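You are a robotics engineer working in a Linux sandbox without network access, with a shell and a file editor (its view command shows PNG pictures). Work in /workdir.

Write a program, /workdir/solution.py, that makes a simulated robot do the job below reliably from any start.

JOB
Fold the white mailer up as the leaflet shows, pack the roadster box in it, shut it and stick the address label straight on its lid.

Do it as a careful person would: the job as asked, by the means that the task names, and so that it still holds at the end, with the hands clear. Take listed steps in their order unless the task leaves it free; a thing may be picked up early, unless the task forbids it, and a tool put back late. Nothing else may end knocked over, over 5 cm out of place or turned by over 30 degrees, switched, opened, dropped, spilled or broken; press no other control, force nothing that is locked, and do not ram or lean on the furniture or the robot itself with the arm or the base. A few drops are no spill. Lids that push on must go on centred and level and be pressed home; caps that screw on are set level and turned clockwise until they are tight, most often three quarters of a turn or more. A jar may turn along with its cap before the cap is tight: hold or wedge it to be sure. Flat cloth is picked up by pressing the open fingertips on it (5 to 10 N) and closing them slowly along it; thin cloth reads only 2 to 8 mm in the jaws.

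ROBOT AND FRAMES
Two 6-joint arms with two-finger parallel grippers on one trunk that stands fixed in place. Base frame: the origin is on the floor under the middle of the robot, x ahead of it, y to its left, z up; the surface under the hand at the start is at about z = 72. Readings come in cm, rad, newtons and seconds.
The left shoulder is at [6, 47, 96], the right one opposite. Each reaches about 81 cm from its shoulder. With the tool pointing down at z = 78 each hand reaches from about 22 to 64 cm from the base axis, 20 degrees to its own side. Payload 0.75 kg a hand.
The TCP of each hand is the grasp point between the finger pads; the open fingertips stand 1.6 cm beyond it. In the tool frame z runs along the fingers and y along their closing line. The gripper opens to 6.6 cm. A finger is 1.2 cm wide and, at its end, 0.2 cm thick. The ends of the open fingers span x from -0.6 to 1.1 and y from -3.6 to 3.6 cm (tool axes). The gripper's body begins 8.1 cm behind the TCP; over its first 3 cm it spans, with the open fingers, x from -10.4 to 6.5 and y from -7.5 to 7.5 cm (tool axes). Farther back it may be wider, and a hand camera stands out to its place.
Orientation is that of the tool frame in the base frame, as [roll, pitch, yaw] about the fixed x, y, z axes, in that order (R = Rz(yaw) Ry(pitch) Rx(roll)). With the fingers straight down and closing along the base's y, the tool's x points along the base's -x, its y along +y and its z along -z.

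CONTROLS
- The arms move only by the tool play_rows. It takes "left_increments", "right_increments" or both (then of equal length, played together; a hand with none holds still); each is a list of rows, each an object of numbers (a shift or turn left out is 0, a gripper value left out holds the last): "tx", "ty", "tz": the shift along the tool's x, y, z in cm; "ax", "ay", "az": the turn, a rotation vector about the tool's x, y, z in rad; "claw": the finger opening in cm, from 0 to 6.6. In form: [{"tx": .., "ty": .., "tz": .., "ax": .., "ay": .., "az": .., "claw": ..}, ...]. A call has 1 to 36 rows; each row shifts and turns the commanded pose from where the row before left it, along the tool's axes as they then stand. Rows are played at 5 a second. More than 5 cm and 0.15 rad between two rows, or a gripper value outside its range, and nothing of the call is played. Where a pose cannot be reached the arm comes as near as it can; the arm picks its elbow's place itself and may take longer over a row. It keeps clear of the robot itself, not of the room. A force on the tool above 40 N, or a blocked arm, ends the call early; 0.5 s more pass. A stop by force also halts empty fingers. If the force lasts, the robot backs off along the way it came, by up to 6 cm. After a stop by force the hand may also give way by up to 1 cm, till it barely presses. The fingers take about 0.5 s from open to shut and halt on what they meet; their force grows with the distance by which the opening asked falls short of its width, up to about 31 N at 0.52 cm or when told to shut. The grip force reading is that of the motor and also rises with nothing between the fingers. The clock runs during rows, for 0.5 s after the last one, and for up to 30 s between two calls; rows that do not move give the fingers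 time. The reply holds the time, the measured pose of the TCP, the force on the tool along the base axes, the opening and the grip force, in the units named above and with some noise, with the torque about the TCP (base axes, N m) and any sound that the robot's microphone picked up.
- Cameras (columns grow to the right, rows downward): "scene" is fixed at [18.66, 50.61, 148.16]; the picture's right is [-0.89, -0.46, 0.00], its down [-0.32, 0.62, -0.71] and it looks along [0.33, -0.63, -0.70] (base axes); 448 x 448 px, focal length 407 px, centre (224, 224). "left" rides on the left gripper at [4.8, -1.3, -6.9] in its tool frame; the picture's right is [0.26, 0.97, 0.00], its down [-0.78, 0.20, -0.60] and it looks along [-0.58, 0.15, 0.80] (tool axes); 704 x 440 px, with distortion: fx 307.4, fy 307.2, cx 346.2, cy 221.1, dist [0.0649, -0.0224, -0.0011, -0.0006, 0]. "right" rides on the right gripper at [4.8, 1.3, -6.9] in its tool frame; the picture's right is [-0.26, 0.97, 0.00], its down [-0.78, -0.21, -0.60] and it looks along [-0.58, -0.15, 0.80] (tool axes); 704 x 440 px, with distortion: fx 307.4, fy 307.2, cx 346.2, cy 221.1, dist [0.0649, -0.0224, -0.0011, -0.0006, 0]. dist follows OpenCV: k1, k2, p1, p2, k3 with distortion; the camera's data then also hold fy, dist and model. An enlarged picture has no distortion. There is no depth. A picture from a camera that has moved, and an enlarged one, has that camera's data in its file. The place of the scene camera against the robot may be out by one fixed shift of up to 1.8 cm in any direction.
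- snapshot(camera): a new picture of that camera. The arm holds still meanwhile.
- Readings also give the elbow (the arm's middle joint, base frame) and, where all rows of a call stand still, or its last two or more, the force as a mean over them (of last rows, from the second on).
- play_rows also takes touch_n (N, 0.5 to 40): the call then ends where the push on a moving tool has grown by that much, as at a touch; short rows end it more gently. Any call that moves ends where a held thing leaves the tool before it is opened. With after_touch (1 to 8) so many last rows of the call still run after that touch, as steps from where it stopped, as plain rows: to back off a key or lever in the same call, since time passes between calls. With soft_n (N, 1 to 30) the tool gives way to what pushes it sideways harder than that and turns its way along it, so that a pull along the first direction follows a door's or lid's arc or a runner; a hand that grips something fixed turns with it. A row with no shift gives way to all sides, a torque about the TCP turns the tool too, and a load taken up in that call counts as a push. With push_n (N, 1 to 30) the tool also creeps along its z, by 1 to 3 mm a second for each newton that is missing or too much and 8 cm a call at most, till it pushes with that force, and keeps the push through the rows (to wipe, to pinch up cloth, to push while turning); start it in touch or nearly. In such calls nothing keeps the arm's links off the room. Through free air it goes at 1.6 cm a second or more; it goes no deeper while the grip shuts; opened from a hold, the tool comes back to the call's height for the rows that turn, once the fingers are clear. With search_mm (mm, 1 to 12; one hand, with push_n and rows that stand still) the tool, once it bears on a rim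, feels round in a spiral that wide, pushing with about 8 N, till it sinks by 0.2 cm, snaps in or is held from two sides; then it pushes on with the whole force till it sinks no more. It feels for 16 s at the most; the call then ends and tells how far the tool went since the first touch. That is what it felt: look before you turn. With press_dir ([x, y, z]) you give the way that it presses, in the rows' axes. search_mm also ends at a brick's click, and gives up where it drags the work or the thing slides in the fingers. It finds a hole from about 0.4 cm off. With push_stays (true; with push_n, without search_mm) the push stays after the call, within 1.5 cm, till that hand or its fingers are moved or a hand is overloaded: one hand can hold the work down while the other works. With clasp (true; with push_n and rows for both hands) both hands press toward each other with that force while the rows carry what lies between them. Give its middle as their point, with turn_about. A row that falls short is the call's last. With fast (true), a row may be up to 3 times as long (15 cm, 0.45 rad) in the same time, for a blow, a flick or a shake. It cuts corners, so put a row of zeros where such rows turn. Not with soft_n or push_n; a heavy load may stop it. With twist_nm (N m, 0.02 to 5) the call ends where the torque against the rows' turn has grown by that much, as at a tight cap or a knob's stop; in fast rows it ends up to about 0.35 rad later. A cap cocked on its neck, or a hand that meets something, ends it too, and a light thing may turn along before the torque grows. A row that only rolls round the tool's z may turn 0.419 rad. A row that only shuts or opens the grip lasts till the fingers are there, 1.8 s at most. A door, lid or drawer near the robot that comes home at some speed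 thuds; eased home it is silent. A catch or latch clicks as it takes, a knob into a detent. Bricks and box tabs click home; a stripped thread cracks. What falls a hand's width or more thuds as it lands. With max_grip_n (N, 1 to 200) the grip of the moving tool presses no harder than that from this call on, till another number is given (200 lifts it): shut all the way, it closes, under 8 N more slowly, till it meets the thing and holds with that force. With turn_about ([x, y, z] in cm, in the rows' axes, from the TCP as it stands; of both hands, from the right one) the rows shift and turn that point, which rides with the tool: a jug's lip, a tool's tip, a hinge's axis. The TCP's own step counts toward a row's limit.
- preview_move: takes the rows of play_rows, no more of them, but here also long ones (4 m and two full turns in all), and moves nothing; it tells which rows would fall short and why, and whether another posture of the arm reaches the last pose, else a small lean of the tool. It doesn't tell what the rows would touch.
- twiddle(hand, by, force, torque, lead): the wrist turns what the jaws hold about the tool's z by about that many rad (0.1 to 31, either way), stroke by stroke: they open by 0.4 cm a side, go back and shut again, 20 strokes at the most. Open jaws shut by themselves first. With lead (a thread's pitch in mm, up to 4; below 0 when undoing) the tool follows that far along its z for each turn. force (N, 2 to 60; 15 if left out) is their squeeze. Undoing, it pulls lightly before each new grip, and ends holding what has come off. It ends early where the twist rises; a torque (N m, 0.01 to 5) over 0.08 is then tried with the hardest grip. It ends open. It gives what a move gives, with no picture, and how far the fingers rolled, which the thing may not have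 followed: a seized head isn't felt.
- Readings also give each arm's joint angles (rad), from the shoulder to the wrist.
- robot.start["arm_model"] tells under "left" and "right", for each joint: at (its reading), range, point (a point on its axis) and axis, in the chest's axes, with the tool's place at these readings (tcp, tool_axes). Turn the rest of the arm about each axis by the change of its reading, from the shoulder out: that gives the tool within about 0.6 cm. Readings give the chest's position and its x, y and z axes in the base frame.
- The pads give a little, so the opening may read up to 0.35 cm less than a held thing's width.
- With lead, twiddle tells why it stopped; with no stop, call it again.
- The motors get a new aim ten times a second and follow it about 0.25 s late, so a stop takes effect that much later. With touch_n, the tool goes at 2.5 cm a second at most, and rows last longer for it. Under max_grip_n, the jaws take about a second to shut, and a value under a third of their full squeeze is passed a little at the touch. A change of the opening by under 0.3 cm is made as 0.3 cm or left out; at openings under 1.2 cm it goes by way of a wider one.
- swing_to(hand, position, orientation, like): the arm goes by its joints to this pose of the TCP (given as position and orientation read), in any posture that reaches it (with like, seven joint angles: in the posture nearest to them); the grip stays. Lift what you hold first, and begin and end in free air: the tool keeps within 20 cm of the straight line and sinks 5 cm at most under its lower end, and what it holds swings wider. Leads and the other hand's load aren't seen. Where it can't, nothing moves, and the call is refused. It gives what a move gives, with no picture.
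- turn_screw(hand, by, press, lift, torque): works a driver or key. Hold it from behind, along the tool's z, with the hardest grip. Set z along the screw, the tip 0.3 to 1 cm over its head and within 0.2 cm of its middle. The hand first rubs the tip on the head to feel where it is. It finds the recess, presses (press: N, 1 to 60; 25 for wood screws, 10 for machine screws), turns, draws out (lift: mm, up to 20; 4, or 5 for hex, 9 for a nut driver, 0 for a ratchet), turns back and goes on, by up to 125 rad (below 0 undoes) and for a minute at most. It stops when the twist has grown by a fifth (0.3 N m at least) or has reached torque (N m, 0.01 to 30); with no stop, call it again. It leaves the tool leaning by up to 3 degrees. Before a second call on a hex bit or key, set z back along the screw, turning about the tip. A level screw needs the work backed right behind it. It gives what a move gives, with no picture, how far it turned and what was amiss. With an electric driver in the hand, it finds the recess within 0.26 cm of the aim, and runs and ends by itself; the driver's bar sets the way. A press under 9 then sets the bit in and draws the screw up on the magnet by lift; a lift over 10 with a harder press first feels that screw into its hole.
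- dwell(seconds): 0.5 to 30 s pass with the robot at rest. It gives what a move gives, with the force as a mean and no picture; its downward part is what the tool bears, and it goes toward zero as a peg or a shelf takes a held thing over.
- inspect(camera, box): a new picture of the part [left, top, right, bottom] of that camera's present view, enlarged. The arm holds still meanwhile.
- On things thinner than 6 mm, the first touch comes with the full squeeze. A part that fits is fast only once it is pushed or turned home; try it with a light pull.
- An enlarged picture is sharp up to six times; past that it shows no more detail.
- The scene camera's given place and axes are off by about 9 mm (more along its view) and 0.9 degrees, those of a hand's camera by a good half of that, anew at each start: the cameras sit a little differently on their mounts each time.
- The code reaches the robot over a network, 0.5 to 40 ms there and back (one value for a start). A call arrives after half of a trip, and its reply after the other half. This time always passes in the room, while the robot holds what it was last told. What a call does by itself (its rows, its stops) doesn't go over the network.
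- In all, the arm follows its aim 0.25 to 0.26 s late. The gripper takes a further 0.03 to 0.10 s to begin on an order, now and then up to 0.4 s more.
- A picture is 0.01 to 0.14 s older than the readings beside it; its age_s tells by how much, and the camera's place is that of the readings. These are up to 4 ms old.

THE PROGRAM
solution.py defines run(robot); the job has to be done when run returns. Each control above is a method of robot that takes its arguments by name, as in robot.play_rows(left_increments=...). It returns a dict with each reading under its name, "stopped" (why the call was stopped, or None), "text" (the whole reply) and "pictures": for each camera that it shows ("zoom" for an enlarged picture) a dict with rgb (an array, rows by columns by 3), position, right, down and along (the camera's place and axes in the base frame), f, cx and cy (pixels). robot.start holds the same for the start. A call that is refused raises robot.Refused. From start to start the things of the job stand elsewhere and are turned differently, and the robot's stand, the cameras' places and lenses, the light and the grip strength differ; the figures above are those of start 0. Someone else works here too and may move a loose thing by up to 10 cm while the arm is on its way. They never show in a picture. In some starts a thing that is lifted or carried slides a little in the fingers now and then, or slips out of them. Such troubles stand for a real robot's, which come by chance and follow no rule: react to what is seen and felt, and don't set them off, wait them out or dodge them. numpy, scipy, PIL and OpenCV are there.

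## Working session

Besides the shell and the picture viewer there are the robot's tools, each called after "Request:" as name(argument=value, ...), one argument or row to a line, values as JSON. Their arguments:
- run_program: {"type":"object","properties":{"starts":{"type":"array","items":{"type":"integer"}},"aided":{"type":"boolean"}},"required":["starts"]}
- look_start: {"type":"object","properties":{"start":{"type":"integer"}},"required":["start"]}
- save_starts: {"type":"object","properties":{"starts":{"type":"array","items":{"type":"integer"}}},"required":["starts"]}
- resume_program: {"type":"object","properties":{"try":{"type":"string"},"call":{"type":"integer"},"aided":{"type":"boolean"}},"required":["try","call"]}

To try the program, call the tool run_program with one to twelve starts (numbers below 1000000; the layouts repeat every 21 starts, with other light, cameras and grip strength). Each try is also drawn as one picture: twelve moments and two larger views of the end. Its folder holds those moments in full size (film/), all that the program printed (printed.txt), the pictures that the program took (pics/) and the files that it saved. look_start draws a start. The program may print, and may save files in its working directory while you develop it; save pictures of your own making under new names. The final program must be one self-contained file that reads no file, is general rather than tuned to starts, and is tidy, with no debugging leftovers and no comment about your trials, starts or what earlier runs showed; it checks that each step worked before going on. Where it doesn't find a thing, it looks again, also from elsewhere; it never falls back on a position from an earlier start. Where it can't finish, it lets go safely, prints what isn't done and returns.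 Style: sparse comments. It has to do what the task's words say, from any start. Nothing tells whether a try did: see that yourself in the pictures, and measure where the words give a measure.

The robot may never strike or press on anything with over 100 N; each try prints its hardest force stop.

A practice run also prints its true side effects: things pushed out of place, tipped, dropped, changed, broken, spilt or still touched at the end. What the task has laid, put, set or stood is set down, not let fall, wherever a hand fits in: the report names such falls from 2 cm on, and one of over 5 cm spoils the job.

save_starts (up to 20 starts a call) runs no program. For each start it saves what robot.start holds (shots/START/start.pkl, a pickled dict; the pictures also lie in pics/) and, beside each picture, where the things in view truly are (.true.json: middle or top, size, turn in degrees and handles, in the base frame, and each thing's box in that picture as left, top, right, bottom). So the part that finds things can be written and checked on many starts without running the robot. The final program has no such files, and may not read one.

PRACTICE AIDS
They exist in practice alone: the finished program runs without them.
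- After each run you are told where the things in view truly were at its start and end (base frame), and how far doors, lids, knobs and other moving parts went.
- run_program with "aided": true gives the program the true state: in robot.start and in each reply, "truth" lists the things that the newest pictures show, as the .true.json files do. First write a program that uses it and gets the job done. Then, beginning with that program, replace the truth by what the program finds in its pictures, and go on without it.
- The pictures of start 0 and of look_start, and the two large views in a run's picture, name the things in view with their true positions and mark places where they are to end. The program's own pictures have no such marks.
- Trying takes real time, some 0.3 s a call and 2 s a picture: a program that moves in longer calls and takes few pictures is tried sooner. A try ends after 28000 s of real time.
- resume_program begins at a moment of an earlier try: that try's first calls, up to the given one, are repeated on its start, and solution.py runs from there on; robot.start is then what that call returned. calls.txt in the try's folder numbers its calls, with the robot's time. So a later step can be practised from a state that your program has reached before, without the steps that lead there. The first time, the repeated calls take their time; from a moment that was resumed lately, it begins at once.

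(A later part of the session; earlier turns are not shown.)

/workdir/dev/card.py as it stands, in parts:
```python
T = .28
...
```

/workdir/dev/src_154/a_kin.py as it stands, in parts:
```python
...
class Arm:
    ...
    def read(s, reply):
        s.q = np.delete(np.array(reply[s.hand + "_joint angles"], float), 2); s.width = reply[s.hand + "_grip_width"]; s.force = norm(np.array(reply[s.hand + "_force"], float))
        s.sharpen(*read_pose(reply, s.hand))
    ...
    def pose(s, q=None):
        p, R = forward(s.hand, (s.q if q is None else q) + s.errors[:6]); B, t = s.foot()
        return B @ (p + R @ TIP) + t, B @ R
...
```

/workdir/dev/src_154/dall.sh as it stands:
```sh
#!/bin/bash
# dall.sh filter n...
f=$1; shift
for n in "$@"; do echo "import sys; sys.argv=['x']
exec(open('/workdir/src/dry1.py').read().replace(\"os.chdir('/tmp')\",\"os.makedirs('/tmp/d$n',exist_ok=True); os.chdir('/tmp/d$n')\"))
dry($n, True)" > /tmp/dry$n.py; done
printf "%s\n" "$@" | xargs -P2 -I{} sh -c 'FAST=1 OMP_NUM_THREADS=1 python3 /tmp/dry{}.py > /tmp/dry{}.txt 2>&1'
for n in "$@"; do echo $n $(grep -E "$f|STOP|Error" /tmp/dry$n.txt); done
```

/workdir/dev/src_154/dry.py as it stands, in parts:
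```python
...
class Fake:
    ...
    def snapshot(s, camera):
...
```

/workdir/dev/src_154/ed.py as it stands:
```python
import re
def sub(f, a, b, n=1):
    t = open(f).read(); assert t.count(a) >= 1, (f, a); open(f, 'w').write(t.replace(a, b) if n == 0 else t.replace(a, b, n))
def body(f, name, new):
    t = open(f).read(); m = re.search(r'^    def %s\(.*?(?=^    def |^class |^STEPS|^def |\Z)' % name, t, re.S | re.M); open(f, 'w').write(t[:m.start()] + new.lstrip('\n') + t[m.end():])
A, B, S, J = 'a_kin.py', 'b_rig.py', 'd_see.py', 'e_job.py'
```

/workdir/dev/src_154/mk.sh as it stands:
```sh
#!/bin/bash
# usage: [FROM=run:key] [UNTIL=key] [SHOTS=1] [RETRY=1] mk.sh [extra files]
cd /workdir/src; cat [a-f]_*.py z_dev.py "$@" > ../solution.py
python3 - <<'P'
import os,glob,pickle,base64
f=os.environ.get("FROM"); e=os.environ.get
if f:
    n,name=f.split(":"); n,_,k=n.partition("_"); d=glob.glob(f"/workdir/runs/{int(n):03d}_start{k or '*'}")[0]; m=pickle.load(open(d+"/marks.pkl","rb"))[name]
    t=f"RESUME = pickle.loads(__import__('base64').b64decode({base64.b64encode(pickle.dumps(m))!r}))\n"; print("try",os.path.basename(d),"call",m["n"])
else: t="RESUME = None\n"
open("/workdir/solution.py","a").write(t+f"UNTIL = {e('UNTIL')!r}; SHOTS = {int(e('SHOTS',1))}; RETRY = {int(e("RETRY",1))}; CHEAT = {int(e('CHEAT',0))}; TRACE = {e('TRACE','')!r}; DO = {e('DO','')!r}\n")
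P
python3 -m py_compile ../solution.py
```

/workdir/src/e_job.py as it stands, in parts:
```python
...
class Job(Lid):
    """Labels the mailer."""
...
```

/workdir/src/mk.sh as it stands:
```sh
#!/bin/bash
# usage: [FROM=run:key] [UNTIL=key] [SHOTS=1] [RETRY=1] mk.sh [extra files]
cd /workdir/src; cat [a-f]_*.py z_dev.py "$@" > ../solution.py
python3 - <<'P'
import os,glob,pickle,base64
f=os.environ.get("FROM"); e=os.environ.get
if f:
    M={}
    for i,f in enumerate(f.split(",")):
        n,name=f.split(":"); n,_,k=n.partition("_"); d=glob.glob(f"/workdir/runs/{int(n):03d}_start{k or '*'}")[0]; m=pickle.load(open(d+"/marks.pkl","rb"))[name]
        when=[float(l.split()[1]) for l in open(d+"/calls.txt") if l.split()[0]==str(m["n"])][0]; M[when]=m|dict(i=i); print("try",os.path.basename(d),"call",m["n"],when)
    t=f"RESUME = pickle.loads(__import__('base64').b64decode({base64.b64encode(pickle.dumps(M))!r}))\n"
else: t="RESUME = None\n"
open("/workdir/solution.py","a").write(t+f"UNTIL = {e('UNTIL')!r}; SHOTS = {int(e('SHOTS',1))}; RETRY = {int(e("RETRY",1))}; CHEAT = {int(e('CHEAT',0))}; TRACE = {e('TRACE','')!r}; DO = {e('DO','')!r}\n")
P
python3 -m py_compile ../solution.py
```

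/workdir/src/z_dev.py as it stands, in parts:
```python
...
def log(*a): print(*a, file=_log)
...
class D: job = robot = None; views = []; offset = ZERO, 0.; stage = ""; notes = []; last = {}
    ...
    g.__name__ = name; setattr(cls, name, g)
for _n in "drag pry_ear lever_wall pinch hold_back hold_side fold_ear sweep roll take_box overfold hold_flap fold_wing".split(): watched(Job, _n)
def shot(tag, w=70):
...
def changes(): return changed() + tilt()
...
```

```bash
cd /workdir/src; grep -n -A32 '^def find_box' d_see.py; grep -n 'BOX' d_see.py | head; grep -h -B3 -A3 "left the tool" ../runs/1[345]*_start*/log.txt | grep -A3 -B3 "TROUBLE" | cut -c1-170 | head -60
```

```text
250:def find_box(view):
251-    """The box's sides show their colours in some lights only, so its top alone is tried too."""
252-    xs, ys = np.arange(15, 68, .4), np.arange(-30, 52, .4); mask = gaudy(view); fits = []
253-    _, pose = best_match(view.flatten(mask, TABLE + 3.4, xs, ys), xs, ys, [(rectangle(6, 3.4), 1.5, -.5), (rectangle(6, 3.4), 0, 0), (rectangle(5, 2.2), 0, 1)], range(0, 180, 10))
254-    for shape in (BOX, BOX_TOP):
255-        state = refine(shape, pose | dict(z=TABLE + 3.4 - shape.half[2]), dict(x=2, y=2, yaw=20), [view], (25, 20, 12, 8, 6), [mask])
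256-        fits.append((shape.overlap(state, view, mask), state))
257-    share, state = max(fits, key=lambda fit: fit[0])
258-    return state if share > .7 else None
259-def papery(view):
260-    """1 where a pixel has the label's white, print included, -1 where the feeder's dark grey, and -0.4 elsewhere."""
261-    red, _, blue = cv2.split(cv2.GaussianBlur(view.rgb, (0, 0), .7) + 2); bright = np.percentile(red[view.free], 85)
262-    tint = np.percentile((blue / red)[view.free & (red > .5 * bright)], 15)
263-    return view.free * np.where(filled((blue > 1.22 * tint * red) & (red > .55 * bright), 7), 1, np.where(red < .5 * bright, -1, -.4))
264-def find_label(view, z=TABLE + 7.5):
265-    xs, ys = np.arange(20, 72, .3), np.arange(-66, -10, .3); mask = papery(view)
266-    _, pose = best_match(view.flatten(mask, z, xs, ys), xs, ys, [(rectangle(4.8, 1.8, 9), 0, -1), (rectangle(3, 4), .6, -.5), (rectangle(3, 4), 0, 1)], range(-180, 180, 6))
267-    state = refine(LABEL, pose | dict(z=z), dict(x=2, y=2, yaw=15), [view], (15, 10, 8, 6), [mask])
268-    return state if LABEL.overlap(state, view, mask) > .75 else None
269-def inky(view):
270-    """1 where a pixel lies in black print, and -1 where it is blank."""
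271-    grey = view.rgb.max(2); blank = cv2.morphologyEx(grey, cv2.MORPH_CLOSE, np.ones((25, 25)))
272-    return np.clip(13 * (1 - cv2.blur(grey / (blank + 1), (5, 5))) - 1.8, -1, 1)
273-def find_print(view, lid, z):
274-    """How well the label's barcode and heading are matched on the lid, and where."""
275-    xs, ys = lid["x"] + np.arange(-4.6, 4.6, .15), lid["y"] + np.arange(-7.2, 7.2, .15)
276-    patches = [(rectangle(3, 4), 0, -.6), (rectangle(2.2, -.1, 2.1), 0, 0), (rectangle(2, 3.2, -.9), 0, 1), (rectangle(2, -2.2, 3.4), 0, 1)]
277-    return best_match(view.flatten(inky(view), z, xs, ys), xs, ys, patches, lid["yaw"] + np.arange(-30, 31, 2))
239:BOX, BOX_TOP, LABEL = Cuboid([10, 4.4, 3.4]), Cuboid([10, 4.4, 0]), Cuboid([6, 8, 0])
254:    for shape in (BOX, BOX_TOP):
  fit 339 r2.4 0.45 x=35.0-0.03 y=3.3+0.16 yaw=-91+1.0 LBE=82+6 RW=5-4 | F=84 lid=-14 LFE=80 LBE=87 LO=3 LT=-2 LI=1
  [348] sweep left: y=3.1 LBE=88 LO=45 LT=31 LI=3 RW=3 RO=1 RT=1
  ! 369 stopped in row 3 (left hand): the held thing left the tool
TROUBLE 404 lock < roll < side < left_side Trouble('the left wall did not click home')
     l tip [ 8.46 -0.73  7.01] err [ 0.01 -0.13  0.01] w 3.54
     r tip [7.29 4.45 3.02] err [-0.07 -0.62 -0.06] w 0.2
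--
--
  fit 343 r2.4 0.48 x=34.7+0.36 y=3.5+0.16 yaw=-89-0.6 RW=5-4 | F=83 lid=-16 LFE=79 LBE=87 LO=3 LT=-1 LI=-0
  [352] sweep left: y=3.1 yaw=-88 B=93 LBE=88 LO=45 LT=30 LI=3 RW=-0 RO=1 RT=1
  ! 372 stopped in row 5 (left hand): the held thing left the tool
TROUBLE 408 lock < roll < side < left_side Trouble('the left wall did not click home')
     l tip [ 8.09 -0.57  7.22] err [-0.36  0.03  0.22] w 3.53
     r tip [7.92 4.66 2.47] err [ 0.14 -0.44 -0.18] w 0.2
--
--
  [287] sweep left: y=3.6 LBE=89 LO=45 LT=31 LI=2 RO=1 RT=1
  ! 307 stopped in row 5 (left hand): the held thing left the tool
  ! 311 stopped in row 3 (left hand): the held thing left the tool
TROUBLE 346 lock < roll < side < left_side Trouble('the left wall did not click home')
     l tip [ 8.29 -0.55  7.37] err [-0.16  0.05  0.37] w 3.53
     r tip [7.52 4.79 2.99] err [ 0.04 -0.37 -0.05] w 0.18
--
--
  fit 338 r2.4 0.48 x=34.7+0.19 y=3.3+0.22 yaw=-89-1.2 RW=5-4 | F=84 lid=-16 LFE=79 LBE=83 LO=3 LT=-1 LI=-0
  [347] sweep left: y=3.1 lid=-14 LBE=88 LO=45 LT=30 LI=2 RO=1 RT=1
  ! 368 stopped in row 3 (left hand): the held thing left the tool
TROUBLE 403 lock < roll < side < left_side Trouble('the left wall did not click home')
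     l tip [ 8.38 -0.82  6.99] err [-0.07 -0.22 -0.01] w 3.53
     r tip [7.42 4.54 2.79] err [-0.03 -0.6  -0.04] w 0.2
--
--
  ! 424 stopped in row 4 (right hand): the held thing left the tool
  ! refused swing_to it found no way there; nothing moved
     424 lock r [8.1 -0.8 2.2] e[0.2 -0.2 0. ] w1.0 | l [8.8 0.2 2. ] e[0.2 -0. -0.1] w0.9 RI=108 <89.8 70.5 8.05 c0.94 w1.04>
TROUBLE 424 swing < sync < take_up < lock < roll < side < right_side Refusal('it found no way there; nothing moved')
--
     304 lock l [7.7 -0.5 1.9] e[-0.4 0.1 0.5] w1.9 | r [7.5 5.3 2.8] e[0.1 -0. 0. ] w0.2 yaw=-94 F=87 LFE=89 LBE=89 LO=89 LT=89 LI=73 <88.6 89.2 6.79 c1.80 w1.95>
     305 lock l [8. -0.5 2. ] e[-0.4 0.1 0.5] w1.3 | r [7.5 5.3 2.8] e[0.1 -0. 0. ] w0.2 LT=74 LI=99 <89.1 73.5 7.56 c1.30 w1.34>
--
  ! 549 stopped in row 3 (right hand): the held thing left the tool
  ! refused swing_to it found no way there; nothing moved
     550 lock r [8.2 -0.5 2.3] e[0.3 0.1 0.1] w1.0 | l [8.8 -0.2 2.1] e[-0.1 0.1 0.1] w0.8 x=35.0 yaw=-84 RT=70 RI=108 <89.8 70.3 8.07 c0.94 w1.03>
TROUBLE 550 swing < sync < take_up < lock < roll < side < right_side Refusal('it found no way there; nothing moved')
--
     305 lock l [7.3 -0.5 1.9] e[-0.8 0.1 0.5] w2.0 | r [7.6 5. 2.9] e[0.2 -0.1 -0. ] w0.2 y=2.9 yaw=-93 F=87 LFE=89 LBE=89 LO=89 LT=96 LI=63 <88.7 96.5 6.53 c1.80 w2.02>
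     306 lock l [7.6 -0.5 2. ] e[-0.8 0.1 0.5] w1.4 | r [7.7 5. 2.9] e[0.3 -0.1 -0. ] w0.2 LT=77 LI=93 <88.8 76.6 7.36 c1.30 w1.44>
--
  ! 419 stopped in row 4 (right hand): the held thing left the tool
  ! refused swing_to it found no way there; nothing moved
     419 lock r [7.9 -0.7 1.9] e[0.3 -0.1 -0.3] w0.9 | l [9.1 -0.5 1.9] e[0.2 -0.5 -0. ] w0.8 yaw=-84 LI=95 RT=75 RI=105 <89.8 74.9 8.19 c0.94 w0.91>
TROUBLE 419 swing < sync < take_up < lock < roll < side < right_side Refusal('it found no way there; nothing moved')
--
  ! refused swing_to it found no way there; nothing moved
  ! refused swing_to it found no way there; nothing moved
```

```bash
cd /workdir/runs; for d in 144_start6 144_start7 154_start31; do echo $d; grep -E "box |take_box|TROUBLE|^== (pack|left_wing|clear|lay)" $d/log.txt | cut -c1-150; done; grep -l "carry" */log.txt; grep -h "TROUBLE.*carry" */log.txt | cut -c1-200
```

```text
144_start6
== clear_box @16 sim 26 real 34 cpu 4
  box 18 true 53.3 19.5 z1.7 128 -0.0 -0.1 +0
  box 21 true 53.3 19.5 z1.7 128 -0.3 -0.1 +1
  [24] take_box: x=32.7 y=-3.8 yaw=-51
  box 31 true 56.8 20.2 z1.7 89 +0.2 -0.3 +0
== lay_out @32 sim 46 real 66 cpu 5
== pack @517 sim 750 real 923 cpu 53
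  box 527 true 56.9 19.6 z1.7 89 +0.5 -0.1 -0
  box 530 true 56.9 19.6 z1.7 89 +0.4 -0.2 -0
TROUBLE 531 take_box < pack Trouble('the left hand did not get there')
  box 554 true 54.1 15.0 z1.7 89 +0.5 +0.3 -1
  box 557 true 54.1 15.0 z1.7 89 +0.3 -0.1 -0
  [560] take_box: 
  box 574 true 35.7 0.2 z2.0 91 -0.3 -0.0 -1
== left_wing @574 sim 816 real 990 cpu 61
144_start7
== clear_box @16 sim 26 real 34 cpu 5
  box 18 true 44.0 21.2 z1.7 -155 -0.6 +0.2 -0
  box 20 true 44.0 21.2 z1.7 -155 -1.0 -0.1 +2
  [23] take_box: x=35.9 y=-4.9 yaw=-106
  box 30 true 57.5 20.2 z1.7 -92 -0.9 +0.6 +1
== lay_out @31 sim 45 real 56 cpu 5
== pack @458 sim 680 real 878 cpu 48
  box 468 true 57.5 20.4 z1.7 -92 -0.1 +0.4 +1
  box 471 true 57.5 20.4 z1.7 -92 -0.3 +0.3 +2
TROUBLE 473 take_box < pack Trouble('the roadster box is not held')
  box 497 true 56.5 13.5 z1.7 -92 -0.1 +1.0 +2
  box 500 true 56.5 13.5 z1.7 -92 -0.3 +0.2 +1
  [503] take_box: 
  box 517 true 35.5 0.4 z2.0 -91 -0.0 -0.2 +1
== left_wing @517 sim 749 real 951 cpu 57
154_start31
== clear_box @16 sim 27 real 35 cpu 4
  box 18 true 50.1 15.0 z1.7 -46 +0.7 +0.7 -1
  box 20 true 50.1 15.0 z1.7 -46 +0.6 +0.4 -1
TROUBLE 22 take_box < clear_box Trouble('the roadster box is not held')
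  box 40 true 56.1 20.5 z1.7 -51 +1.1 +0.4 -1
  box 43 true 56.1 20.5 z1.7 -51 +0.8 +0.5 -1
  [46] take_box: 
  box 53 true 56.6 19.6 z1.7 -88 +1.1 -0.1 -1
== lay_out @55 sim 68 real 78 cpu 6
TROUBLE 275 lever_wall < back_wall Trouble('stopped in row 7 (right hand): the force on the tool passed its limit at 40 N (the readings are from after
== pack @606 sim 861 real 1286 cpu 70
  box 616 true 56.2 20.3 z1.7 -88 +0.9 -0.2 -1
  box 619 true 56.2 20.3 z1.7 -88 +0.5 -0.4 -1
  [622] take_box: x=36.5 y=0.2 yaw=-88 lid=-18 LI=97
  box 636 true 35.7 0.7 z2.0 -88 +0.1 -0.1 -2
== left_wing @636 sim 900 real 1332 cpu 76
```

```bash
cd /workdir/src; python3 - <<'P'
exec(open('ed.py').read())
sub('z_dev.py','for _n in "drag pry_ear','''_carry = Job.carry
def carry(s, path, speed):
    try: _carry(s, path, speed)
    finally:
        D.robot.snapshot(camera="left"); b = D.robot.T.get("roadster box")
        if b: log("  carried", np.array(b["centre"]) + D.offset[0] - s.arm["left"].pose()[0], "w", s.arm["left"].width, changes())
Job.carry = carry
for _n in "drag pry_ear''')
P
TRACE=tuck,bend_flap,fold_wing,press_home ./mk.sh; time ./dall.sh TROUBLE 3 9; tail -3 /tmp/dry3.txt
```

```text
3
9
stick: calls 664 pics 88 t 972 {}
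smooth: calls 693 pics 92 t 1011 {}

real	0m45.530s
user	1m25.992s
sys	0m2.846s
```

Request:
run_program(
  starts=[42,43,44,45,47,48,49,51,53,58,60,61],
  aided=true,
)

```text
start 42: the program ran to its end; ended at 1292 s after 912 calls; force stops 1, the hardest at 40 N; side effects: none; picture: runs/160_start42/film.png
truly, at the start (base frame, cm): white mailer middle [37.8, -5.1, 72.1], turned -73.0 degrees; roadster box middle [53.3, 22.5, 73.7], turned 136.0 degrees; white mailer inside top [38.2, -5.0, 72.3], turned -73.0 degrees; address label middle [51.1, -34.0, 79.5], turned -127.0 degrees; white mailer left wall top middle [33.6, 8.3, 72.1], turned to 0.0 degrees (shut 90.0, open 0.0); white mailer left outer wall middle [34.4, 5.7, 72.1], turned to -0.0 degrees (shut 90.0, open 0.0); white mailer left inner wall middle [32.8, 10.8, 72.1], turned to 0.0 degrees (shut 90.0, open 0.0); white mailer left back ear middle [41.8, 7.4, 72.1], turned to 0.0 degrees (shut 90.0, open 0.0); white mailer left front ear middle [27.4, 2.9, 72.1], turned to -0.0 degrees (shut 90.0, open 0.0); white mailer left lid wing middle [49.6, 8.5, 72.1], turned to 0.0 degrees (shut 90.0, open 0.0); white mailer back wall middle [45.1, -2.8, 72.1], turned to -0.0 degrees (shut 90.0, open 0.0); white mailer front wall middle [30.5, -7.4, 72.1], turned to 0.0 degrees (shut 90.0, open 0.0); white mailer lid middle [52.3, -0.5, 72.1], turned to -0.0 degrees (shut 90.0, open 0.0); white mailer right front ear middle [33.9, -17.6, 72.1], turned to -0.0 degrees (shut 90.0, open 0.0); white mailer right wall top middle [42.0, -18.4, 72.1], turned to 0.0 degrees (shut 90.0, open 0.0); white mailer right outer wall middle [41.2, -15.8, 72.1], turned to -0.0 degrees (shut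 90.0, open 0.0)
truly, at the end (base frame, cm): white mailer middle [40.3, -1.5, 72.1], turned -90.0 degrees; white mailer inside top [40.7, -1.5, 72.3], turned -90.0 degrees; address label middle [40.6, -3.3, 76.9], turned -90.0 degrees; label feeder middle [54.5, -36.7, 75.7], turned -127.0 degrees; white mailer right wall top middle [40.3, -10.0, 77.0], turned to 84.3 degrees (shut 90.0, open 0.0); white mailer right outer wall middle [40.3, -10.3, 74.6], turned to 89.4 degrees (shut 90.0, open 0.0); white mailer left wall top middle [40.3, 7.1, 77.0], turned to 82.5 degrees (shut 90.0, open 0.0); white mailer right inner wall middle [40.3, -9.6, 74.7], turned to 94.8 degrees (shut 90.0, open 0.0); white mailer right lid wing middle [40.3, -9.1, 75.0], turned to 90.9 degrees (shut 90.0, open 0.0); white mailer left outer wall middle [40.3, 7.4, 74.6], turned to 89.5 degrees (shut 90.0, open 0.0); white mailer left inner wall middle [40.3, 6.7, 74.7], turned to 96.6 degrees (shut 90.0, open 0.0); white mailer left lid wing middle [40.3, 6.2, 75.0], turned to 93.1 degrees (shut 90.0, open 0.0); white mailer front wall middle [35.0, -1.4, 74.5], turned to 89.3 degrees (shut 90.0, open 0.0); white mailer tuck flap middle [35.3, -1.5, 74.4], turned to 88.1 degrees (shut 90.0, open 0.0); white mailer lid middle [40.4, -1.5, 76.7], turned to 91.4 degrees (shut 90.0, open 0.0)
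truly, parts that move: white mailer left wall top turns from 90 (shut) to 0 (open) degrees: 0 at the start, 0 to 98.8 on the way, 82.5 at the end; white mailer left outer wall turns from 90 (shut) to 0 (open) degrees: -0 at the start, -0.1 to 90.5 on the way, 89.5 at the end; white mailer left inner wall turns from 90 (shut) to 0 (open) degrees: 0 at the start, 0 to 110.4 on the way, 96.6 at the end; white mailer left back ear turns from 90 (shut) to 0 (open) degrees: 0 at the start, -5.6 to 142.6 on the way, 89.5 at the end; white mailer left front ear turns from 90 (shut) to 0 (open) degrees: -0 at the start, -33.4 to 133.7 on the way, 89.4 at the end; white mailer left lid wing turns from 90 (shut) to 0 (open) degrees: 0 at the start, 0 to 172 on the way, 93.1 at the end; white mailer back wall turns from 90 (shut) to 0 (open) degrees: -0 at the start, -0 to 135 on the way, 91.2 at the end; white mailer front wall turns from 90 (shut) to 0 (open) degrees: 0 at the start, 0 to 149.6 on the way, 89.3 at the end
Trying again: stopped in row 9 (left hand): the force on the tool passed its limit at 40 N (the readings are from after the stop); the commanded pose is now the measured one

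start 43: the program ran to its end; ended at 1257 s after 878 calls; force stops 0; side effects: none; picture: runs/160_start43/film.png
truly, at the start (base frame, cm): white mailer middle [32.9, -14.3, 72.1], turned -121.0 degrees; roadster box middle [53.3, 19.5, 73.7], turned 170.0 degrees; white mailer inside top [33.3, -14.5, 72.3], turned -121.0 degrees; address label middle [55.3, -39.5, 79.5], turned -72.0 degrees; white mailer left inner wall middle [41.5, -0.1, 72.1], turned to 0.0 degrees (shut 90.0, open 0.0); white mailer left wall top middle [40.1, -2.4, 72.1], turned to 0.0 degrees (shut 90.0, open 0.0); white mailer left outer wall middle [38.7, -4.7, 72.1], turned to -0.0 degrees (shut 90.0, open 0.0); white mailer left front ear middle [32.0, -1.3, 72.1], turned to -0.0 degrees (shut 90.0, open 0.0); white mailer left back ear middle [44.9, -9.0, 72.1], turned to 0.0 degrees (shut 90.0, open 0.0); label feeder middle [59.4, -38.1, 75.7], turned -72.0 degrees; white mailer left lid wing middle [50.9, -14.2, 72.1], turned to 0.0 degrees (shut 90.0, open 0.0); white mailer right lid wing middle [41.1, -30.3, 72.1], turned to 0.0 degrees (shut 90.0, open 0.0); white mailer front wall middle [26.4, -10.4, 72.1], turned to 0.0 degrees (shut 90.0, open 0.0); white mailer back wall middle [39.5, -18.3, 72.1], turned to -0.0 degrees (shut 90.0, open 0.0); white mailer right back ear middle [33.8, -27.4, 72.1], turned to 0.0 degrees (shut 90.0, open 0.0); white mailer tuck flap middle [52.0, -25.9, 72.1], turned to 0.0 degrees (shut 90.0, open 0.0)
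truly, at the end (base frame, cm): white mailer middle [35.8, 0.0, 72.1], turned -91.0 degrees; roadster box middle [62.9, 16.3, 73.7], turned 87.0 degrees; white mailer inside top [36.2, 0.0, 72.3], turned -91.0 degrees; address label middle [55.3, -39.5, 79.5], turned -72.0 degrees; white mailer right lid wing middle [42.3, -9.5, 82.0], turned to 0.8 degrees (shut 90.0, open 0.0); white mailer left lid wing middle [42.7, 9.3, 82.0], turned to 0.2 degrees (shut 90.0, open 0.0); white mailer left wall top middle [36.0, 8.5, 77.0], turned to 83.3 degrees (shut 90.0, open 0.0); white mailer right wall top middle [35.6, -8.5, 77.0], turned to 80.5 degrees (shut 90.0, open 0.0); white mailer left front ear middle [32.9, 8.6, 74.4], turned to 89.4 degrees (shut 90.0, open 0.0); white mailer left outer wall middle [36.0, 8.9, 74.6], turned to 89.4 degrees (shut 90.0, open 0.0); white mailer right outer wall middle [35.6, -8.8, 74.6], turned to 89.5 degrees (shut 90.0, open 0.0); white mailer left inner wall middle [36.0, 8.2, 74.7], turned to 95.8 degrees (shut 90.0, open 0.0); white mailer right inner wall middle [35.6, -8.1, 74.7], turned to 98.5 degrees (shut 90.0, open 0.0); label feeder middle [59.4, -38.1, 75.7], turned -72.0 degrees; white mailer tuck flap middle [44.5, -0.2, 88.7], turned to -0.0 degrees (shut 90.0, open 0.0); white mailer front wall middle [30.5, 0.1, 74.5], turned to 89.2 degrees (shut 90.0, open 0.0)
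truly, parts that move: white mailer left inner wall turns from 90 (shut) to 0 (open) degrees: 0 at the start, 0 to 109.7 on the way, 95.8 at the end; white mailer left wall top turns from 90 (shut) to 0 (open) degrees: 0 at the start, 0 to 98.7 on the way, 83.3 at the end; white mailer left outer wall turns from 90 (shut) to 0 (open) degrees: -0 at the start, -0 to 90.6 on the way, 89.4 at the end; white mailer left front ear turns from 90 (shut) to 0 (open) degrees: -0 at the start, -31.3 to 132.2 on the way, 89.4 at the end; white mailer left back ear turns from 90 (shut) to 0 (open) degrees: 0 at the start, -6.4 to 139.2 on the way, 89.4 at the end; white mailer left lid wing turns from 90 (shut) to 0 (open) degrees: 0 at the start, -0.1 to 1.4 on the way, 0.2 at the end; white mailer right lid wing turns from 90 (shut) to 0 (open) degrees: 0 at the start, 0 to 6.6 on the way, 0.8 at the end; white mailer front wall turns from 90 (shut) to 0 (open) degrees: 0 at the start, 0 to 149.1 on the way, 89.2 at the end
Trying again: the left hand did not get there
Trying again: the roadster box cannot be taken where it lies
Trying again: the roadster box cannot be taken where it lies
Trying again: the roadster box cannot be taken where it lies
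Trying again: the roadster box cannot be taken where it lies
Trying again: the roadster box cannot be taken where it lies

start 44: the program ran to its end; ended at 1089 s after 779 calls; force stops 0; side effects: none; picture: runs/160_start44/film.png
truly, at the start (base frame, cm): white mailer middle [26.8, -6.6, 72.1], turned -90.0 degrees; roadster box middle [45.3, 11.2, 73.7], turned -39.0 degrees; white mailer inside top [27.2, -6.6, 72.3], turned -90.0 degrees; address label middle [41.4, -34.8, 79.5], turned -98.0 degrees; label feeder middle [45.7, -35.4, 75.7], turned -98.0 degrees; white mailer left back ear middle [34.4, 4.1, 72.1], turned to 0.0 degrees (shut 90.0, open 0.0); white mailer left lid wing middle [42.2, 2.7, 72.1], turned to 0.0 degrees (shut 90.0, open 0.0); white mailer right inner wall middle [26.8, -23.3, 72.1], turned to 0.0 degrees (shut 90.0, open 0.0); white mailer right back ear middle [34.3, -17.4, 72.1], turned to 0.0 degrees (shut 90.0, open 0.0); white mailer left outer wall middle [26.9, 4.6, 72.1], turned to -0.0 degrees (shut 90.0, open 0.0); white mailer left wall top middle [26.9, 7.4, 72.1], turned to 0.0 degrees (shut 90.0, open 0.0); white mailer right lid wing middle [42.1, -16.1, 72.1], turned to 0.0 degrees (shut 90.0, open 0.0); white mailer right wall top middle [26.8, -20.6, 72.1], turned to 0.0 degrees (shut 90.0, open 0.0); white mailer back wall middle [34.5, -6.7, 72.1], turned to -0.0 degrees (shut 90.0, open 0.0); white mailer left inner wall middle [26.9, 10.0, 72.1], turned to 0.0 degrees (shut 90.0, open 0.0); white mailer lid middle [42.0, -6.7, 72.1], turned to -0.0 degrees (shut 90.0, open 0.0)
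truly, at the end (base frame, cm): white mailer middle [40.2, -0.8, 72.1], turned -89.0 degrees; white mailer inside top [40.6, -0.8, 72.3], turned -89.0 degrees; address label middle [40.0, -3.1, 76.9], turned -88.0 degrees; label feeder middle [45.7, -35.4, 75.7], turned -98.0 degrees; white mailer right wall top middle [40.3, -9.3, 77.0], turned to 90.1 degrees (shut 90.0, open 0.0); white mailer left wall top middle [40.0, 7.7, 77.0], turned to 85.3 degrees (shut 90.0, open 0.0); white mailer right outer wall middle [40.3, -9.6, 74.6], turned to 89.4 degrees (shut 90.0, open 0.0); white mailer left outer wall middle [40.0, 8.1, 74.6], turned to 89.4 degrees (shut 90.0, open 0.0); white mailer right inner wall middle [40.3, -8.9, 74.6], turned to 89.1 degrees (shut 90.0, open 0.0); white mailer right lid wing middle [40.3, -8.5, 75.0], turned to 88.6 degrees (shut 90.0, open 0.0); white mailer left inner wall middle [40.0, 7.4, 74.7], turned to 93.8 degrees (shut 90.0, open 0.0); white mailer left lid wing middle [40.0, 6.9, 75.0], turned to 90.8 degrees (shut 90.0, open 0.0); white mailer front wall middle [34.9, -0.9, 74.5], turned to 89.4 degrees (shut 90.0, open 0.0); white mailer tuck flap middle [35.2, -0.9, 74.4], turned to 88.0 degrees (shut 90.0, open 0.0); white mailer lid middle [40.2, -0.8, 76.7], turned to 91.4 degrees (shut 90.0, open 0.0)
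truly, parts that move: white mailer left back ear turns from 90 (shut) to 0 (open) degrees: 0 at the start, -7.4 to 142.2 on the way, 89.4 at the end; white mailer left lid wing turns from 90 (shut) to 0 (open) degrees: 0 at the start, -0.1 to 169.8 on the way, 90.8 at the end; white mailer right inner wall turns from 90 (shut) to 0 (open) degrees: 0 at the start, 0 to 101.6 on the way, 89.1 at the end; white mailer right back ear turns from 90 (shut) to 0 (open) degrees: 0 at the start, -1.4 to 140.8 on the way, 89.4 at the end; white mailer left outer wall turns from 90 (shut) to 0 (open) degrees: -0 at the start, -0.1 to 90.6 on the way, 89.4 at the end; white mailer left wall top turns from 90 (shut) to 0 (open) degrees: 0 at the start, 0 to 98.8 on the way, 85.3 at the end; white mailer right lid wing turns from 90 (shut) to 0 (open) degrees: 0 at the start, -0.4 to 165.7 on the way, 88.6 at the end; white mailer right wall top turns from 90 (shut) to 0 (open) degrees: 0 at the start, 0 to 99.7 on the way, 90.1 at the end

start 45: the program ran to its end; ended at 1246 s after 877 calls; force stops 0; side effects: none; picture: runs/160_start45/film.png
truly, at the start (base frame, cm): white mailer middle [37.0, -5.6, 72.1], turned -107.0 degrees; roadster box middle [53.1, 20.5, 73.7], turned -110.0 degrees; white mailer inside top [37.4, -5.7, 72.3], turned -107.0 degrees; address label middle [51.1, -35.5, 79.5], turned -67.0 degrees; white mailer left front ear middle [33.0, 6.9, 72.1], turned to -0.0 degrees (shut 90.0, open 0.0); white mailer front wall middle [29.7, -3.4, 72.1], turned to 0.0 degrees (shut 90.0, open 0.0); white mailer right inner wall middle [32.1, -21.6, 72.1], turned to 0.0 degrees (shut 90.0, open 0.0); white mailer right back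 ear middle [41.0, -18.1, 72.1], turned to 0.0 degrees (shut 90.0, open 0.0); white mailer right wall top middle [32.9, -19.0, 72.1], turned to 0.0 degrees (shut 90.0, open 0.0); white mailer right outer wall middle [33.7, -16.4, 72.1], turned to -0.0 degrees (shut 90.0, open 0.0); white mailer left outer wall middle [40.3, 5.1, 72.1], turned to -0.0 degrees (shut 90.0, open 0.0); label feeder middle [55.0, -33.8, 75.7], turned -67.0 degrees; white mailer right lid wing middle [48.8, -19.1, 72.1], turned to 0.0 degrees (shut 90.0, open 0.0); white mailer left wall top middle [41.1, 7.7, 72.1], turned to 0.0 degrees (shut 90.0, open 0.0); white mailer left inner wall middle [41.9, 10.3, 72.1], turned to 0.0 degrees (shut 90.0, open 0.0); white mailer right front ear middle [26.6, -13.7, 72.1], turned to -0.0 degrees (shut 90.0, open 0.0)
truly, at the end (base frame, cm): white mailer middle [39.9, -0.2, 72.1], turned -90.0 degrees; white mailer inside top [40.3, -0.2, 72.3], turned -90.0 degrees; address label middle [40.3, -2.8, 76.9], turned -91.0 degrees; label feeder middle [55.0, -33.8, 75.7], turned -67.0 degrees; white mailer right wall top middle [40.0, -8.7, 77.0], turned to 89.1 degrees (shut 90.0, open 0.0); white mailer left wall top middle [39.9, 8.4, 77.0], turned to 81.7 degrees (shut 90.0, open 0.0); white mailer right outer wall middle [40.0, -9.0, 74.6], turned to 89.4 degrees (shut 90.0, open 0.0); white mailer right inner wall middle [39.9, -8.3, 74.6], turned to 90.0 degrees (shut 90.0, open 0.0); white mailer left outer wall middle [39.9, 8.7, 74.6], turned to 89.5 degrees (shut 90.0, open 0.0); white mailer right lid wing middle [40.0, -7.9, 75.0], turned to 88.6 degrees (shut 90.0, open 0.0); white mailer left inner wall middle [39.9, 8.0, 74.7],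 turned to 97.3 degrees (shut 90.0, open 0.0); white mailer left lid wing middle [39.9, 7.6, 75.0], turned to 89.2 degrees (shut 90.0, open 0.0); white mailer front wall middle [34.7, -0.2, 74.5], turned to 89.4 degrees (shut 90.0, open 0.0); white mailer tuck flap middle [35.0, -0.2, 74.4], turned to 88.0 degrees (shut 90.0, open 0.0); white mailer lid middle [40.0, -0.2, 76.7], turned to 91.5 degrees (shut 90.0, open 0.0)
truly, parts that move: white mailer left front ear turns from 90 (shut) to 0 (open) degrees: -0 at the start, -33.1 to 135 on the way, 89.4 at the end; white mailer front wall turns from 90 (shut) to 0 (open) degrees: 0 at the start, 0 to 149.3 on the way, 89.4 at the end; white mailer right inner wall turns from 90 (shut) to 0 (open) degrees: 0 at the start, 0 to 99.7 on the way, 90 at the end; white mailer right back ear turns from 90 (shut) to 0 (open) degrees: 0 at the start, -0.9 to 141.5 on the way, 89.4 at the end; white mailer right wall top turns from 90 (shut) to 0 (open) degrees: 0 at the start, 0 to 99.1 on the way, 89.1 at the end; white mailer right outer wall turns from 90 (shut) to 0 (open) degrees: -0 at the start, -0.1 to 90.5 on the way, 89.4 at the end; white mailer left outer wall turns from 90 (shut) to 0 (open) degrees: -0 at the start, -0 to 90.5 on the way, 89.5 at the end; white mailer right lid wing turns from 90 (shut) to 0 (open) degrees: 0 at the start, 0 to 163.9 on the way, 88.6 at the end
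Trying again: the fingers missed the card

start 47: the program ran to its end; ended at 1059 s after 748 calls; force stops 0; side effects: none; picture: runs/160_start47/film.png
truly, at the start (base frame, cm): white mailer middle [32.4, -2.4, 72.1], turned -83.0 degrees; roadster box middle [56.9, 15.1, 73.7], turned -73.0 degrees; white mailer inside top [32.8, -2.4, 72.3], turned -83.0 degrees; address label middle [48.8, -32.7, 79.5], turned -107.0 degrees; white mailer right wall top middle [34.0, -16.3, 72.1], turned to 0.0 degrees (shut 90.0, open 0.0); white mailer right inner wall middle [34.3, -19.0, 72.1], turned to 0.0 degrees (shut 90.0, open 0.0); white mailer right outer wall middle [33.7, -13.6, 72.1], turned to -0.0 degrees (shut 90.0, open 0.0); white mailer right back ear middle [41.1, -12.2, 72.1], turned to 0.0 degrees (shut 90.0, open 0.0); white mailer right front ear middle [26.2, -14.0, 72.1], turned to -0.0 degrees (shut 90.0, open 0.0); white mailer right lid wing middle [48.7, -10.0, 72.1], turned to 0.0 degrees (shut 90.0, open 0.0); white mailer back wall middle [40.0, -1.5, 72.1], turned to -0.0 degrees (shut 90.0, open 0.0); white mailer left outer wall middle [31.1, 8.7, 72.1], turned to -0.0 degrees (shut 90.0, open 0.0); white mailer left back ear middle [38.6, 9.1, 72.1], turned to 0.0 degrees (shut 90.0, open 0.0); white mailer left wall top middle [30.8, 11.5, 72.1], turned to 0.0 degrees (shut 90.0, open 0.0); white mailer lid middle [47.4, -0.7, 72.1], turned to -0.0 degrees (shut 90.0, open 0.0); white mailer front wall middle [24.8, -3.3, 72.1], turned to 0.0 degrees (shut 90.0, open 0.0)
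truly, at the end (base frame, cm): white mailer middle [39.8, -1.2, 72.1], turned -92.0 degrees; white mailer inside top [40.2, -1.2, 72.3], turned -92.0 degrees; address label middle [40.0, -3.1, 76.9], turned -92.0 degrees; label feeder middle [52.9, -33.9, 75.7], turned -107.0 degrees; white mailer right wall top middle [39.5, -9.7, 77.0], turned to 85.7 degrees (shut 90.0, open 0.0); white mailer right outer wall middle [39.5, -10.0, 74.6], turned to 89.4 degrees (shut 90.0, open 0.0); white mailer left wall top middle [40.1, 7.4, 77.0], turned to 82.0 degrees (shut 90.0, open 0.0); white mailer right inner wall middle [39.5, -9.3, 74.7], turned to 93.5 degrees (shut 90.0, open 0.0); white mailer right lid wing middle [39.5, -8.9, 75.0], turned to 88.6 degrees (shut 90.0, open 0.0); white mailer left outer wall middle [40.2, 7.7, 74.6], turned to 89.5 degrees (shut 90.0, open 0.0); white mailer left inner wall middle [40.1, 7.0, 74.7], turned to 97.0 degrees (shut 90.0, open 0.0); white mailer left lid wing middle [40.1, 6.6, 75.0], turned to 89.0 degrees (shut 90.0, open 0.0); white mailer front wall middle [34.5, -1.0, 74.5], turned to 89.3 degrees (shut 90.0, open 0.0); white mailer tuck flap middle [34.8, -1.0, 74.4], turned to 88.0 degrees (shut 90.0, open 0.0); white mailer lid middle [39.9, -1.2, 76.7], turned to 91.4 degrees (shut 90.0, open 0.0)
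truly, parts that move: white mailer right wall top turns from 90 (shut) to 0 (open) degrees: 0 at the start, 0 to 99.3 on the way, 85.7 at the end; white mailer right inner wall turns from 90 (shut) to 0 (open) degrees: 0 at the start, 0 to 105.4 on the way, 93.5 at the end; white mailer right outer wall turns from 90 (shut) to 0 (open) degrees: -0 at the start, -0 to 90.6 on the way, 89.4 at the end; white mailer right back ear turns from 90 (shut) to 0 (open) degrees: 0 at the start, -0.8 to 140.2 on the way, 89.4 at the end; white mailer right front ear turns from 90 (shut) to 0 (open) degrees: -0 at the start, -39.3 to 141.7 on the way, 89.4 at the end; white mailer right lid wing turns from 90 (shut) to 0 (open) degrees: 0 at the start, 0 to 164.8 on the way, 88.6 at the end; white mailer back wall turns from 90 (shut) to 0 (open) degrees: -0 at the start, -0 to 134.2 on the way, 91.2 at the end; white mailer left outer wall turns from 90 (shut) to 0 (open) degrees: -0 at the start, -0.1 to 90.5 on the way, 89.5 at the end

start 48: the program ran to its end; ended at 1259 s after 928 calls; force stops 0; side effects: none; picture: runs/160_start48/film.png
truly, at the start (base frame, cm): white mailer middle [32.4, -4.0, 72.1], turned -51.0 degrees; roadster box middle [53.0, 19.2, 73.7], turned 128.0 degrees; white mailer inside top [32.7, -3.8, 72.3], turned -51.0 degrees; address label middle [40.6, -40.8, 79.5], turned -95.0 degrees; white mailer right front ear middle [33.4, -17.1, 72.1], turned to -0.0 degrees (shut 90.0, open 0.0); white mailer right wall top middle [41.3, -14.8, 72.1], turned to 0.0 degrees (shut 90.0, open 0.0); white mailer right inner wall middle [43.0, -16.9, 72.1], turned to 0.0 degrees (shut 90.0, open 0.0); white mailer right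 outer wall middle [39.6, -12.7, 72.1], turned to -0.0 degrees (shut 90.0, open 0.0); white mailer right back ear middle [45.0, -7.6, 72.1], turned to 0.0 degrees (shut 90.0, open 0.0); white mailer front wall middle [26.5, -8.9, 72.1], turned to 0.0 degrees (shut 90.0, open 0.0); label feeder middle [44.9, -41.2, 75.7], turned -95.0 degrees; white mailer back wall middle [38.3, 0.8, 72.1], turned to -0.0 degrees (shut 90.0, open 0.0); white mailer right lid wing middle [50.2, -1.6, 72.1], turned to 0.0 degrees (shut 90.0, open 0.0); white mailer left front ear middle [19.8, -0.5, 72.1], turned to -0.0 degrees (shut 90.0, open 0.0); white mailer lid middle [44.1, 5.6, 72.1], turned to -0.0 degrees (shut 90.0, open 0.0); white mailer left outer wall middle [25.2, 4.6, 72.1], turned to -0.0 degrees (shut 90.0, open 0.0)
truly, at the end (base frame, cm): white mailer middle [39.9, -0.7, 72.1], turned -90.0 degrees; white mailer inside top [40.3, -0.7, 72.3], turned -90.0 degrees; address label middle [40.2, -2.5, 76.9], turned -89.0 degrees; label feeder middle [44.9, -41.2, 75.7], turned -95.0 degrees; white mailer right wall top middle [40.0, -9.2, 76.9], turned to 93.5 degrees (shut 90.0, open 0.0); white mailer right front ear middle [37.0, -9.2, 74.4], turned to 89.4 degrees (shut 90.0, open 0.0); white mailer right outer wall middle [40.0, -9.6, 74.6], turned to 89.4 degrees (shut 90.0, open 0.0); white mailer left wall top middle [39.9, 7.8, 77.0], turned to 82.4 degrees (shut 90.0, open 0.0); white mailer right inner wall middle [40.0, -8.8, 74.6], turned to 85.6 degrees (shut 90.0, open 0.0); white mailer right lid wing middle [40.0, -8.3, 75.0], turned to 93.8 degrees (shut 90.0, open 0.0); white mailer left outer wall middle [39.9, 8.2, 74.6], turned to 89.4 degrees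 (shut 90.0, open 0.0); white mailer left inner wall middle [39.9, 7.4, 74.7], turned to 96.6 degrees (shut 90.0, open 0.0); white mailer left lid wing middle [39.9, 7.0, 75.0], turned to 88.8 degrees (shut 90.0, open 0.0); white mailer front wall middle [34.7, -0.7, 74.5], turned to 89.4 degrees (shut 90.0, open 0.0); white mailer tuck flap middle [35.0, -0.7, 74.4], turned to 87.9 degrees (shut 90.0, open 0.0); white mailer lid middle [40.0, -0.7, 76.7], turned to 91.5 degrees (shut 90.0, open 0.0)
truly, parts that move: white mailer right front ear turns from 90 (shut) to 0 (open) degrees: -0 at the start, -39.9 to 140.9 on the way, 89.4 at the end; white mailer right wall top turns from 90 (shut) to 0 (open) degrees: 0 at the start, 0 to 99.1 on the way, 93.5 at the end; white mailer right inner wall turns from 90 (shut) to 0 (open) degrees: 0 at the start, 0 to 106.3 on the way, 85.6 at the end; white mailer right outer wall turns from 90 (shut) to 0 (open) degrees: -0 at the start, -0.1 to 90.5 on the way, 89.4 at the end; white mailer right back ear turns from 90 (shut) to 0 (open) degrees: 0 at the start, -1.3 to 141.7 on the way, 89.4 at the end; white mailer front wall turns from 90 (shut) to 0 (open) degrees: 0 at the start, 0 to 149.4 on the way, 89.4 at the end; white mailer back wall turns from 90 (shut) to 0 (open) degrees: -0 at the start, -0 to 135.3 on the way, 91.1 at the end; white mailer right lid wing turns from 90 (shut) to 0 (open) degrees: 0 at the start, 0 to 167.9 on the way, 93.8 at the end
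Trying again: the left hand did not get there
Trying again: the left hand did not get there
Trying again: the left hand did not get there
Trying again: the left hand did not get there

start 49: the program ran to its end; ended at 1088 s after 770 calls; force stops 0; side effects: none; picture: runs/160_start49/film.png
truly, at the start (base frame, cm): white mailer middle [35.3, -5.4, 72.1], turned -106.0 degrees; roadster box middle [43.4, 20.7, 73.7], turned -155.0 degrees; white mailer inside top [35.7, -5.5, 72.3], turned -106.0 degrees; address label middle [39.6, -34.6, 79.5], turned -83.0 degrees; white mailer left front ear middle [31.1, 7.0, 72.1], turned to -0.0 degrees (shut 90.0, open 0.0); white mailer left wall top middle [39.2, 8.0, 72.1], turned to 0.0 degrees (shut 90.0, open 0.0); white mailer left outer wall middle [38.4, 5.4, 72.1], turned to -0.0 degrees (shut 90.0, open 0.0); white mailer left inner wall middle [40.0, 10.6, 72.1], turned to 0.0 degrees (shut 90.0, open 0.0); white mailer left back ear middle [45.5, 2.9, 72.1], turned to 0.0 degrees (shut 90.0, open 0.0); white mailer front wall middle [28.0, -3.3, 72.1], turned to 0.0 degrees (shut 90.0, open 0.0); white mailer back wall middle [42.7, -7.5, 72.1], turned to -0.0 degrees (shut 90.0, open 0.0); label feeder middle [43.9, -34.0, 75.7], turned -83.0 degrees; white mailer right inner wall middle [30.7, -21.4, 72.1], turned to 0.0 degrees (shut 90.0, open 0.0); white mailer right wall top middle [31.5, -18.8, 72.1], turned to 0.0 degrees (shut 90.0, open 0.0); white mailer right outer wall middle [32.2, -16.2, 72.1], turned to -0.0 degrees (shut 90.0, open 0.0); white mailer right back ear middle [39.6, -17.8, 72.1], turned to 0.0 degrees (shut 90.0, open 0.0)
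truly, at the end (base frame, cm): white mailer middle [39.3, -1.3, 72.1], turned -92.0 degrees; white mailer inside top [39.7, -1.3, 72.3], turned -92.0 degrees; address label middle [39.6, -3.9, 76.9], turned -93.0 degrees; label feeder middle [43.9, -34.0, 75.7], turned -83.0 degrees; white mailer right wall top middle [39.0, -9.8, 77.0], turned to 89.2 degrees (shut 90.0, open 0.0); white mailer left wall top middle [39.6, 7.3, 77.0], turned to 85.9 degrees (shut 90.0, open 0.0); white mailer right outer wall middle [38.9, -10.1, 74.6], turned to 89.4 degrees (shut 90.0, open 0.0); white mailer right inner wall middle [39.0, -9.4, 74.6], turned to 89.9 degrees (shut 90.0, open 0.0); white mailer right lid wing middle [39.0, -9.0, 75.0], turned to 88.6 degrees (shut 90.0, open 0.0); white mailer left outer wall middle [39.7, 7.6, 74.6], turned to 89.4 degrees (shut 90.0, open 0.0); white mailer left inner wall middle [39.6, 6.9, 74.6], turned to 93.3 degrees (shut 90.0, open 0.0); white mailer left lid wing middle [39.6, 6.5, 75.0], turned to 89.0 degrees (shut 90.0, open 0.0); white mailer front wall middle [34.0, -1.1, 74.5], turned to 89.3 degrees (shut 90.0, open 0.0); white mailer tuck flap middle [34.3, -1.1, 74.4], turned to 88.0 degrees (shut 90.0, open 0.0); blue t-shirt middle [51.3, -67.0, 75.2], its own corners (two of the hem, then the upper outer ends) [[43.4, -67.5, 72.1], [50.6, -66.7, 72.1], [56.3, -76.9, 72.1], [45.9, -59.4, 72.1]], the middle of its top edge [59.7, -69.3, 72.5], 21% lying open; white mailer lid middle [39.4, -1.3, 76.7], turned to 91.4 degrees (shut 90.0, open 0.0)
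truly, parts that move: white mailer left front ear turns from 90 (shut) to 0 (open) degrees: -0 at the start, -31.4 to 137.6 on the way, 89.4 at the end; white mailer left wall top turns from 90 (shut) to 0 (open) degrees: 0 at the start, 0 to 98.8 on the way, 85.9 at the end; white mailer left outer wall turns from 90 (shut) to 0 (open) degrees: -0 at the start, -0.1 to 90.5 on the way, 89.4 at the end; white mailer left inner wall turns from 90 (shut) to 0 (open) degrees: 0 at the start, 0 to 100.6 on the way, 93.3 at the end; white mailer left back ear turns from 90 (shut) to 0 (open) degrees: 0 at the start, -4.4 to 140.4 on the way, 89.4 at the end; white mailer front wall turns from 90 (shut) to 0 (open) degrees: 0 at the start, 0 to 149.2 on the way, 89.3 at the end; white mailer back wall turns from 90 (shut) to 0 (open) degrees: -0 at the start, -0 to 134.7 on the way, 91.2 at the end; white mailer right inner wall turns from 90 (shut) to 0 (open) degrees: 0 at the start, 0 to 101.4 on the way, 89.9 at the end
Trying again: the label is no longer where it was seen

start 51: the program ran to its end; ended at 1041 s after 738 calls; force stops 0; side effects: none; picture: runs/160_start51/film.png
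truly, at the start (base frame, cm): white mailer middle [33.4, -8.1, 72.1], turned -98.0 degrees; roadster box middle [52.2, 10.1, 73.7], turned -60.0 degrees; white mailer inside top [33.8, -8.2, 72.3], turned -98.0 degrees; address label middle [44.6, -39.5, 79.5], turned -57.0 degrees; white mailer left outer wall middle [34.9, 3.0, 72.1], turned to -0.0 degrees (shut 90.0, open 0.0); white mailer left wall top middle [35.3, 5.7, 72.1], turned to 0.0 degrees (shut 90.0, open 0.0); white mailer left inner wall middle [35.7, 8.4, 72.1], turned to 0.0 degrees (shut 90.0, open 0.0); white mailer left back ear middle [42.3, 1.5, 72.1], turned to 0.0 degrees (shut 90.0, open 0.0); white mailer left front ear middle [27.4, 3.6, 72.1], turned to -0.0 degrees (shut 90.0, open 0.0); white mailer back wall middle [41.0, -9.2, 72.1], turned to -0.0 degrees (shut 90.0, open 0.0); white mailer front wall middle [25.9, -7.1, 72.1], turned to 0.0 degrees (shut 90.0, open 0.0); white mailer left lid wing middle [49.8, -0.9, 72.1], turned to 0.0 degrees (shut 90.0, open 0.0); white mailer lid middle [48.4, -10.2, 72.1], turned to -0.0 degrees (shut 90.0, open 0.0); white mailer right wall top middle [31.5, -22.0, 72.1], turned to 0.0 degrees (shut 90.0, open 0.0); white mailer right inner wall middle [31.1, -24.6, 72.1], turned to 0.0 degrees (shut 90.0, open 0.0); white mailer right outer wall middle [31.9, -19.3, 72.1], turned to -0.0 degrees (shut 90.0, open 0.0)
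truly, at the end (base frame, cm): white mailer middle [39.5, -0.5, 72.1], turned -91.0 degrees; white mailer inside top [39.9, -0.5, 72.3], turned -91.0 degrees; address label middle [40.0, -3.4, 76.9], turned -91.0 degrees; label feeder middle [48.2, -37.1, 75.7], turned -57.0 degrees; white mailer left wall top middle [39.7, 8.1, 77.0], turned to 84.9 degrees (shut 90.0, open 0.0); white mailer right wall top middle [39.4, -9.0, 76.9], turned to 91.5 degrees (shut 90.0, open 0.0); white mailer left front ear middle [36.7, 8.1, 74.4], turned to 89.4 degrees (shut 90.0, open 0.0); white mailer left outer wall middle [39.7, 8.4, 74.6], turned to 89.4 degrees (shut 90.0, open 0.0); white mailer right outer wall middle [39.4, -9.3, 74.6], turned to 89.4 degrees (shut 90.0, open 0.0); white mailer left inner wall middle [39.7, 7.7, 74.7], turned to 94.3 degrees (shut 90.0, open 0.0); white mailer right inner wall middle [39.4, -8.6, 74.6], turned to 87.7 degrees (shut 90.0, open 0.0); white mailer left lid wing middle [39.7, 7.3, 75.0], turned to 88.7 degrees (shut 90.0, open 0.0); white mailer right lid wing middle [39.4, -8.2, 75.0], turned to 89.4 degrees (shut 90.0, open 0.0); white mailer front wall middle [34.3, -0.4, 74.5], turned to 89.4 degrees (shut 90.0, open 0.0); white mailer tuck flap middle [34.6, -0.4, 74.4], turned to 88.0 degrees (shut 90.0, open 0.0); white mailer lid middle [39.6, -0.5, 76.7], turned to 91.4 degrees (shut 90.0, open 0.0)
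truly, parts that move: white mailer left outer wall turns from 90 (shut) to 0 (open) degrees: -0 at the start, -0 to 90.6 on the way, 89.4 at the end; white mailer left wall top turns from 90 (shut) to 0 (open) degrees: 0 at the start, 0 to 99 on the way, 84.9 at the end; white mailer left inner wall turns from 90 (shut) to 0 (open) degrees: 0 at the start, 0 to 99.6 on the way, 94.3 at the end; white mailer left back ear turns from 90 (shut) to 0 (open) degrees: 0 at the start, -6.6 to 138.8 on the way, 89.4 at the end; white mailer left front ear turns from 90 (shut) to 0 (open) degrees: -0 at the start, -30.9 to 136.7 on the way, 89.4 at the end; white mailer back wall turns from 90 (shut) to 0 (open) degrees: -0 at the start, -0 to 133.7 on the way, 91.2 at the end; white mailer front wall turns from 90 (shut) to 0 (open) degrees: 0 at the start, 0 to 149.1 on the way, 89.4 at the end; white mailer left lid wing turns from 90 (shut) to 0 (open) degrees: 0 at the start, -0.6 to 164 on the way, 88.7 at the end

start 53: the program ran to its end; ended at 1094 s after 778 calls; force stops 0; side effects: none; picture: runs/160_start53/film.png
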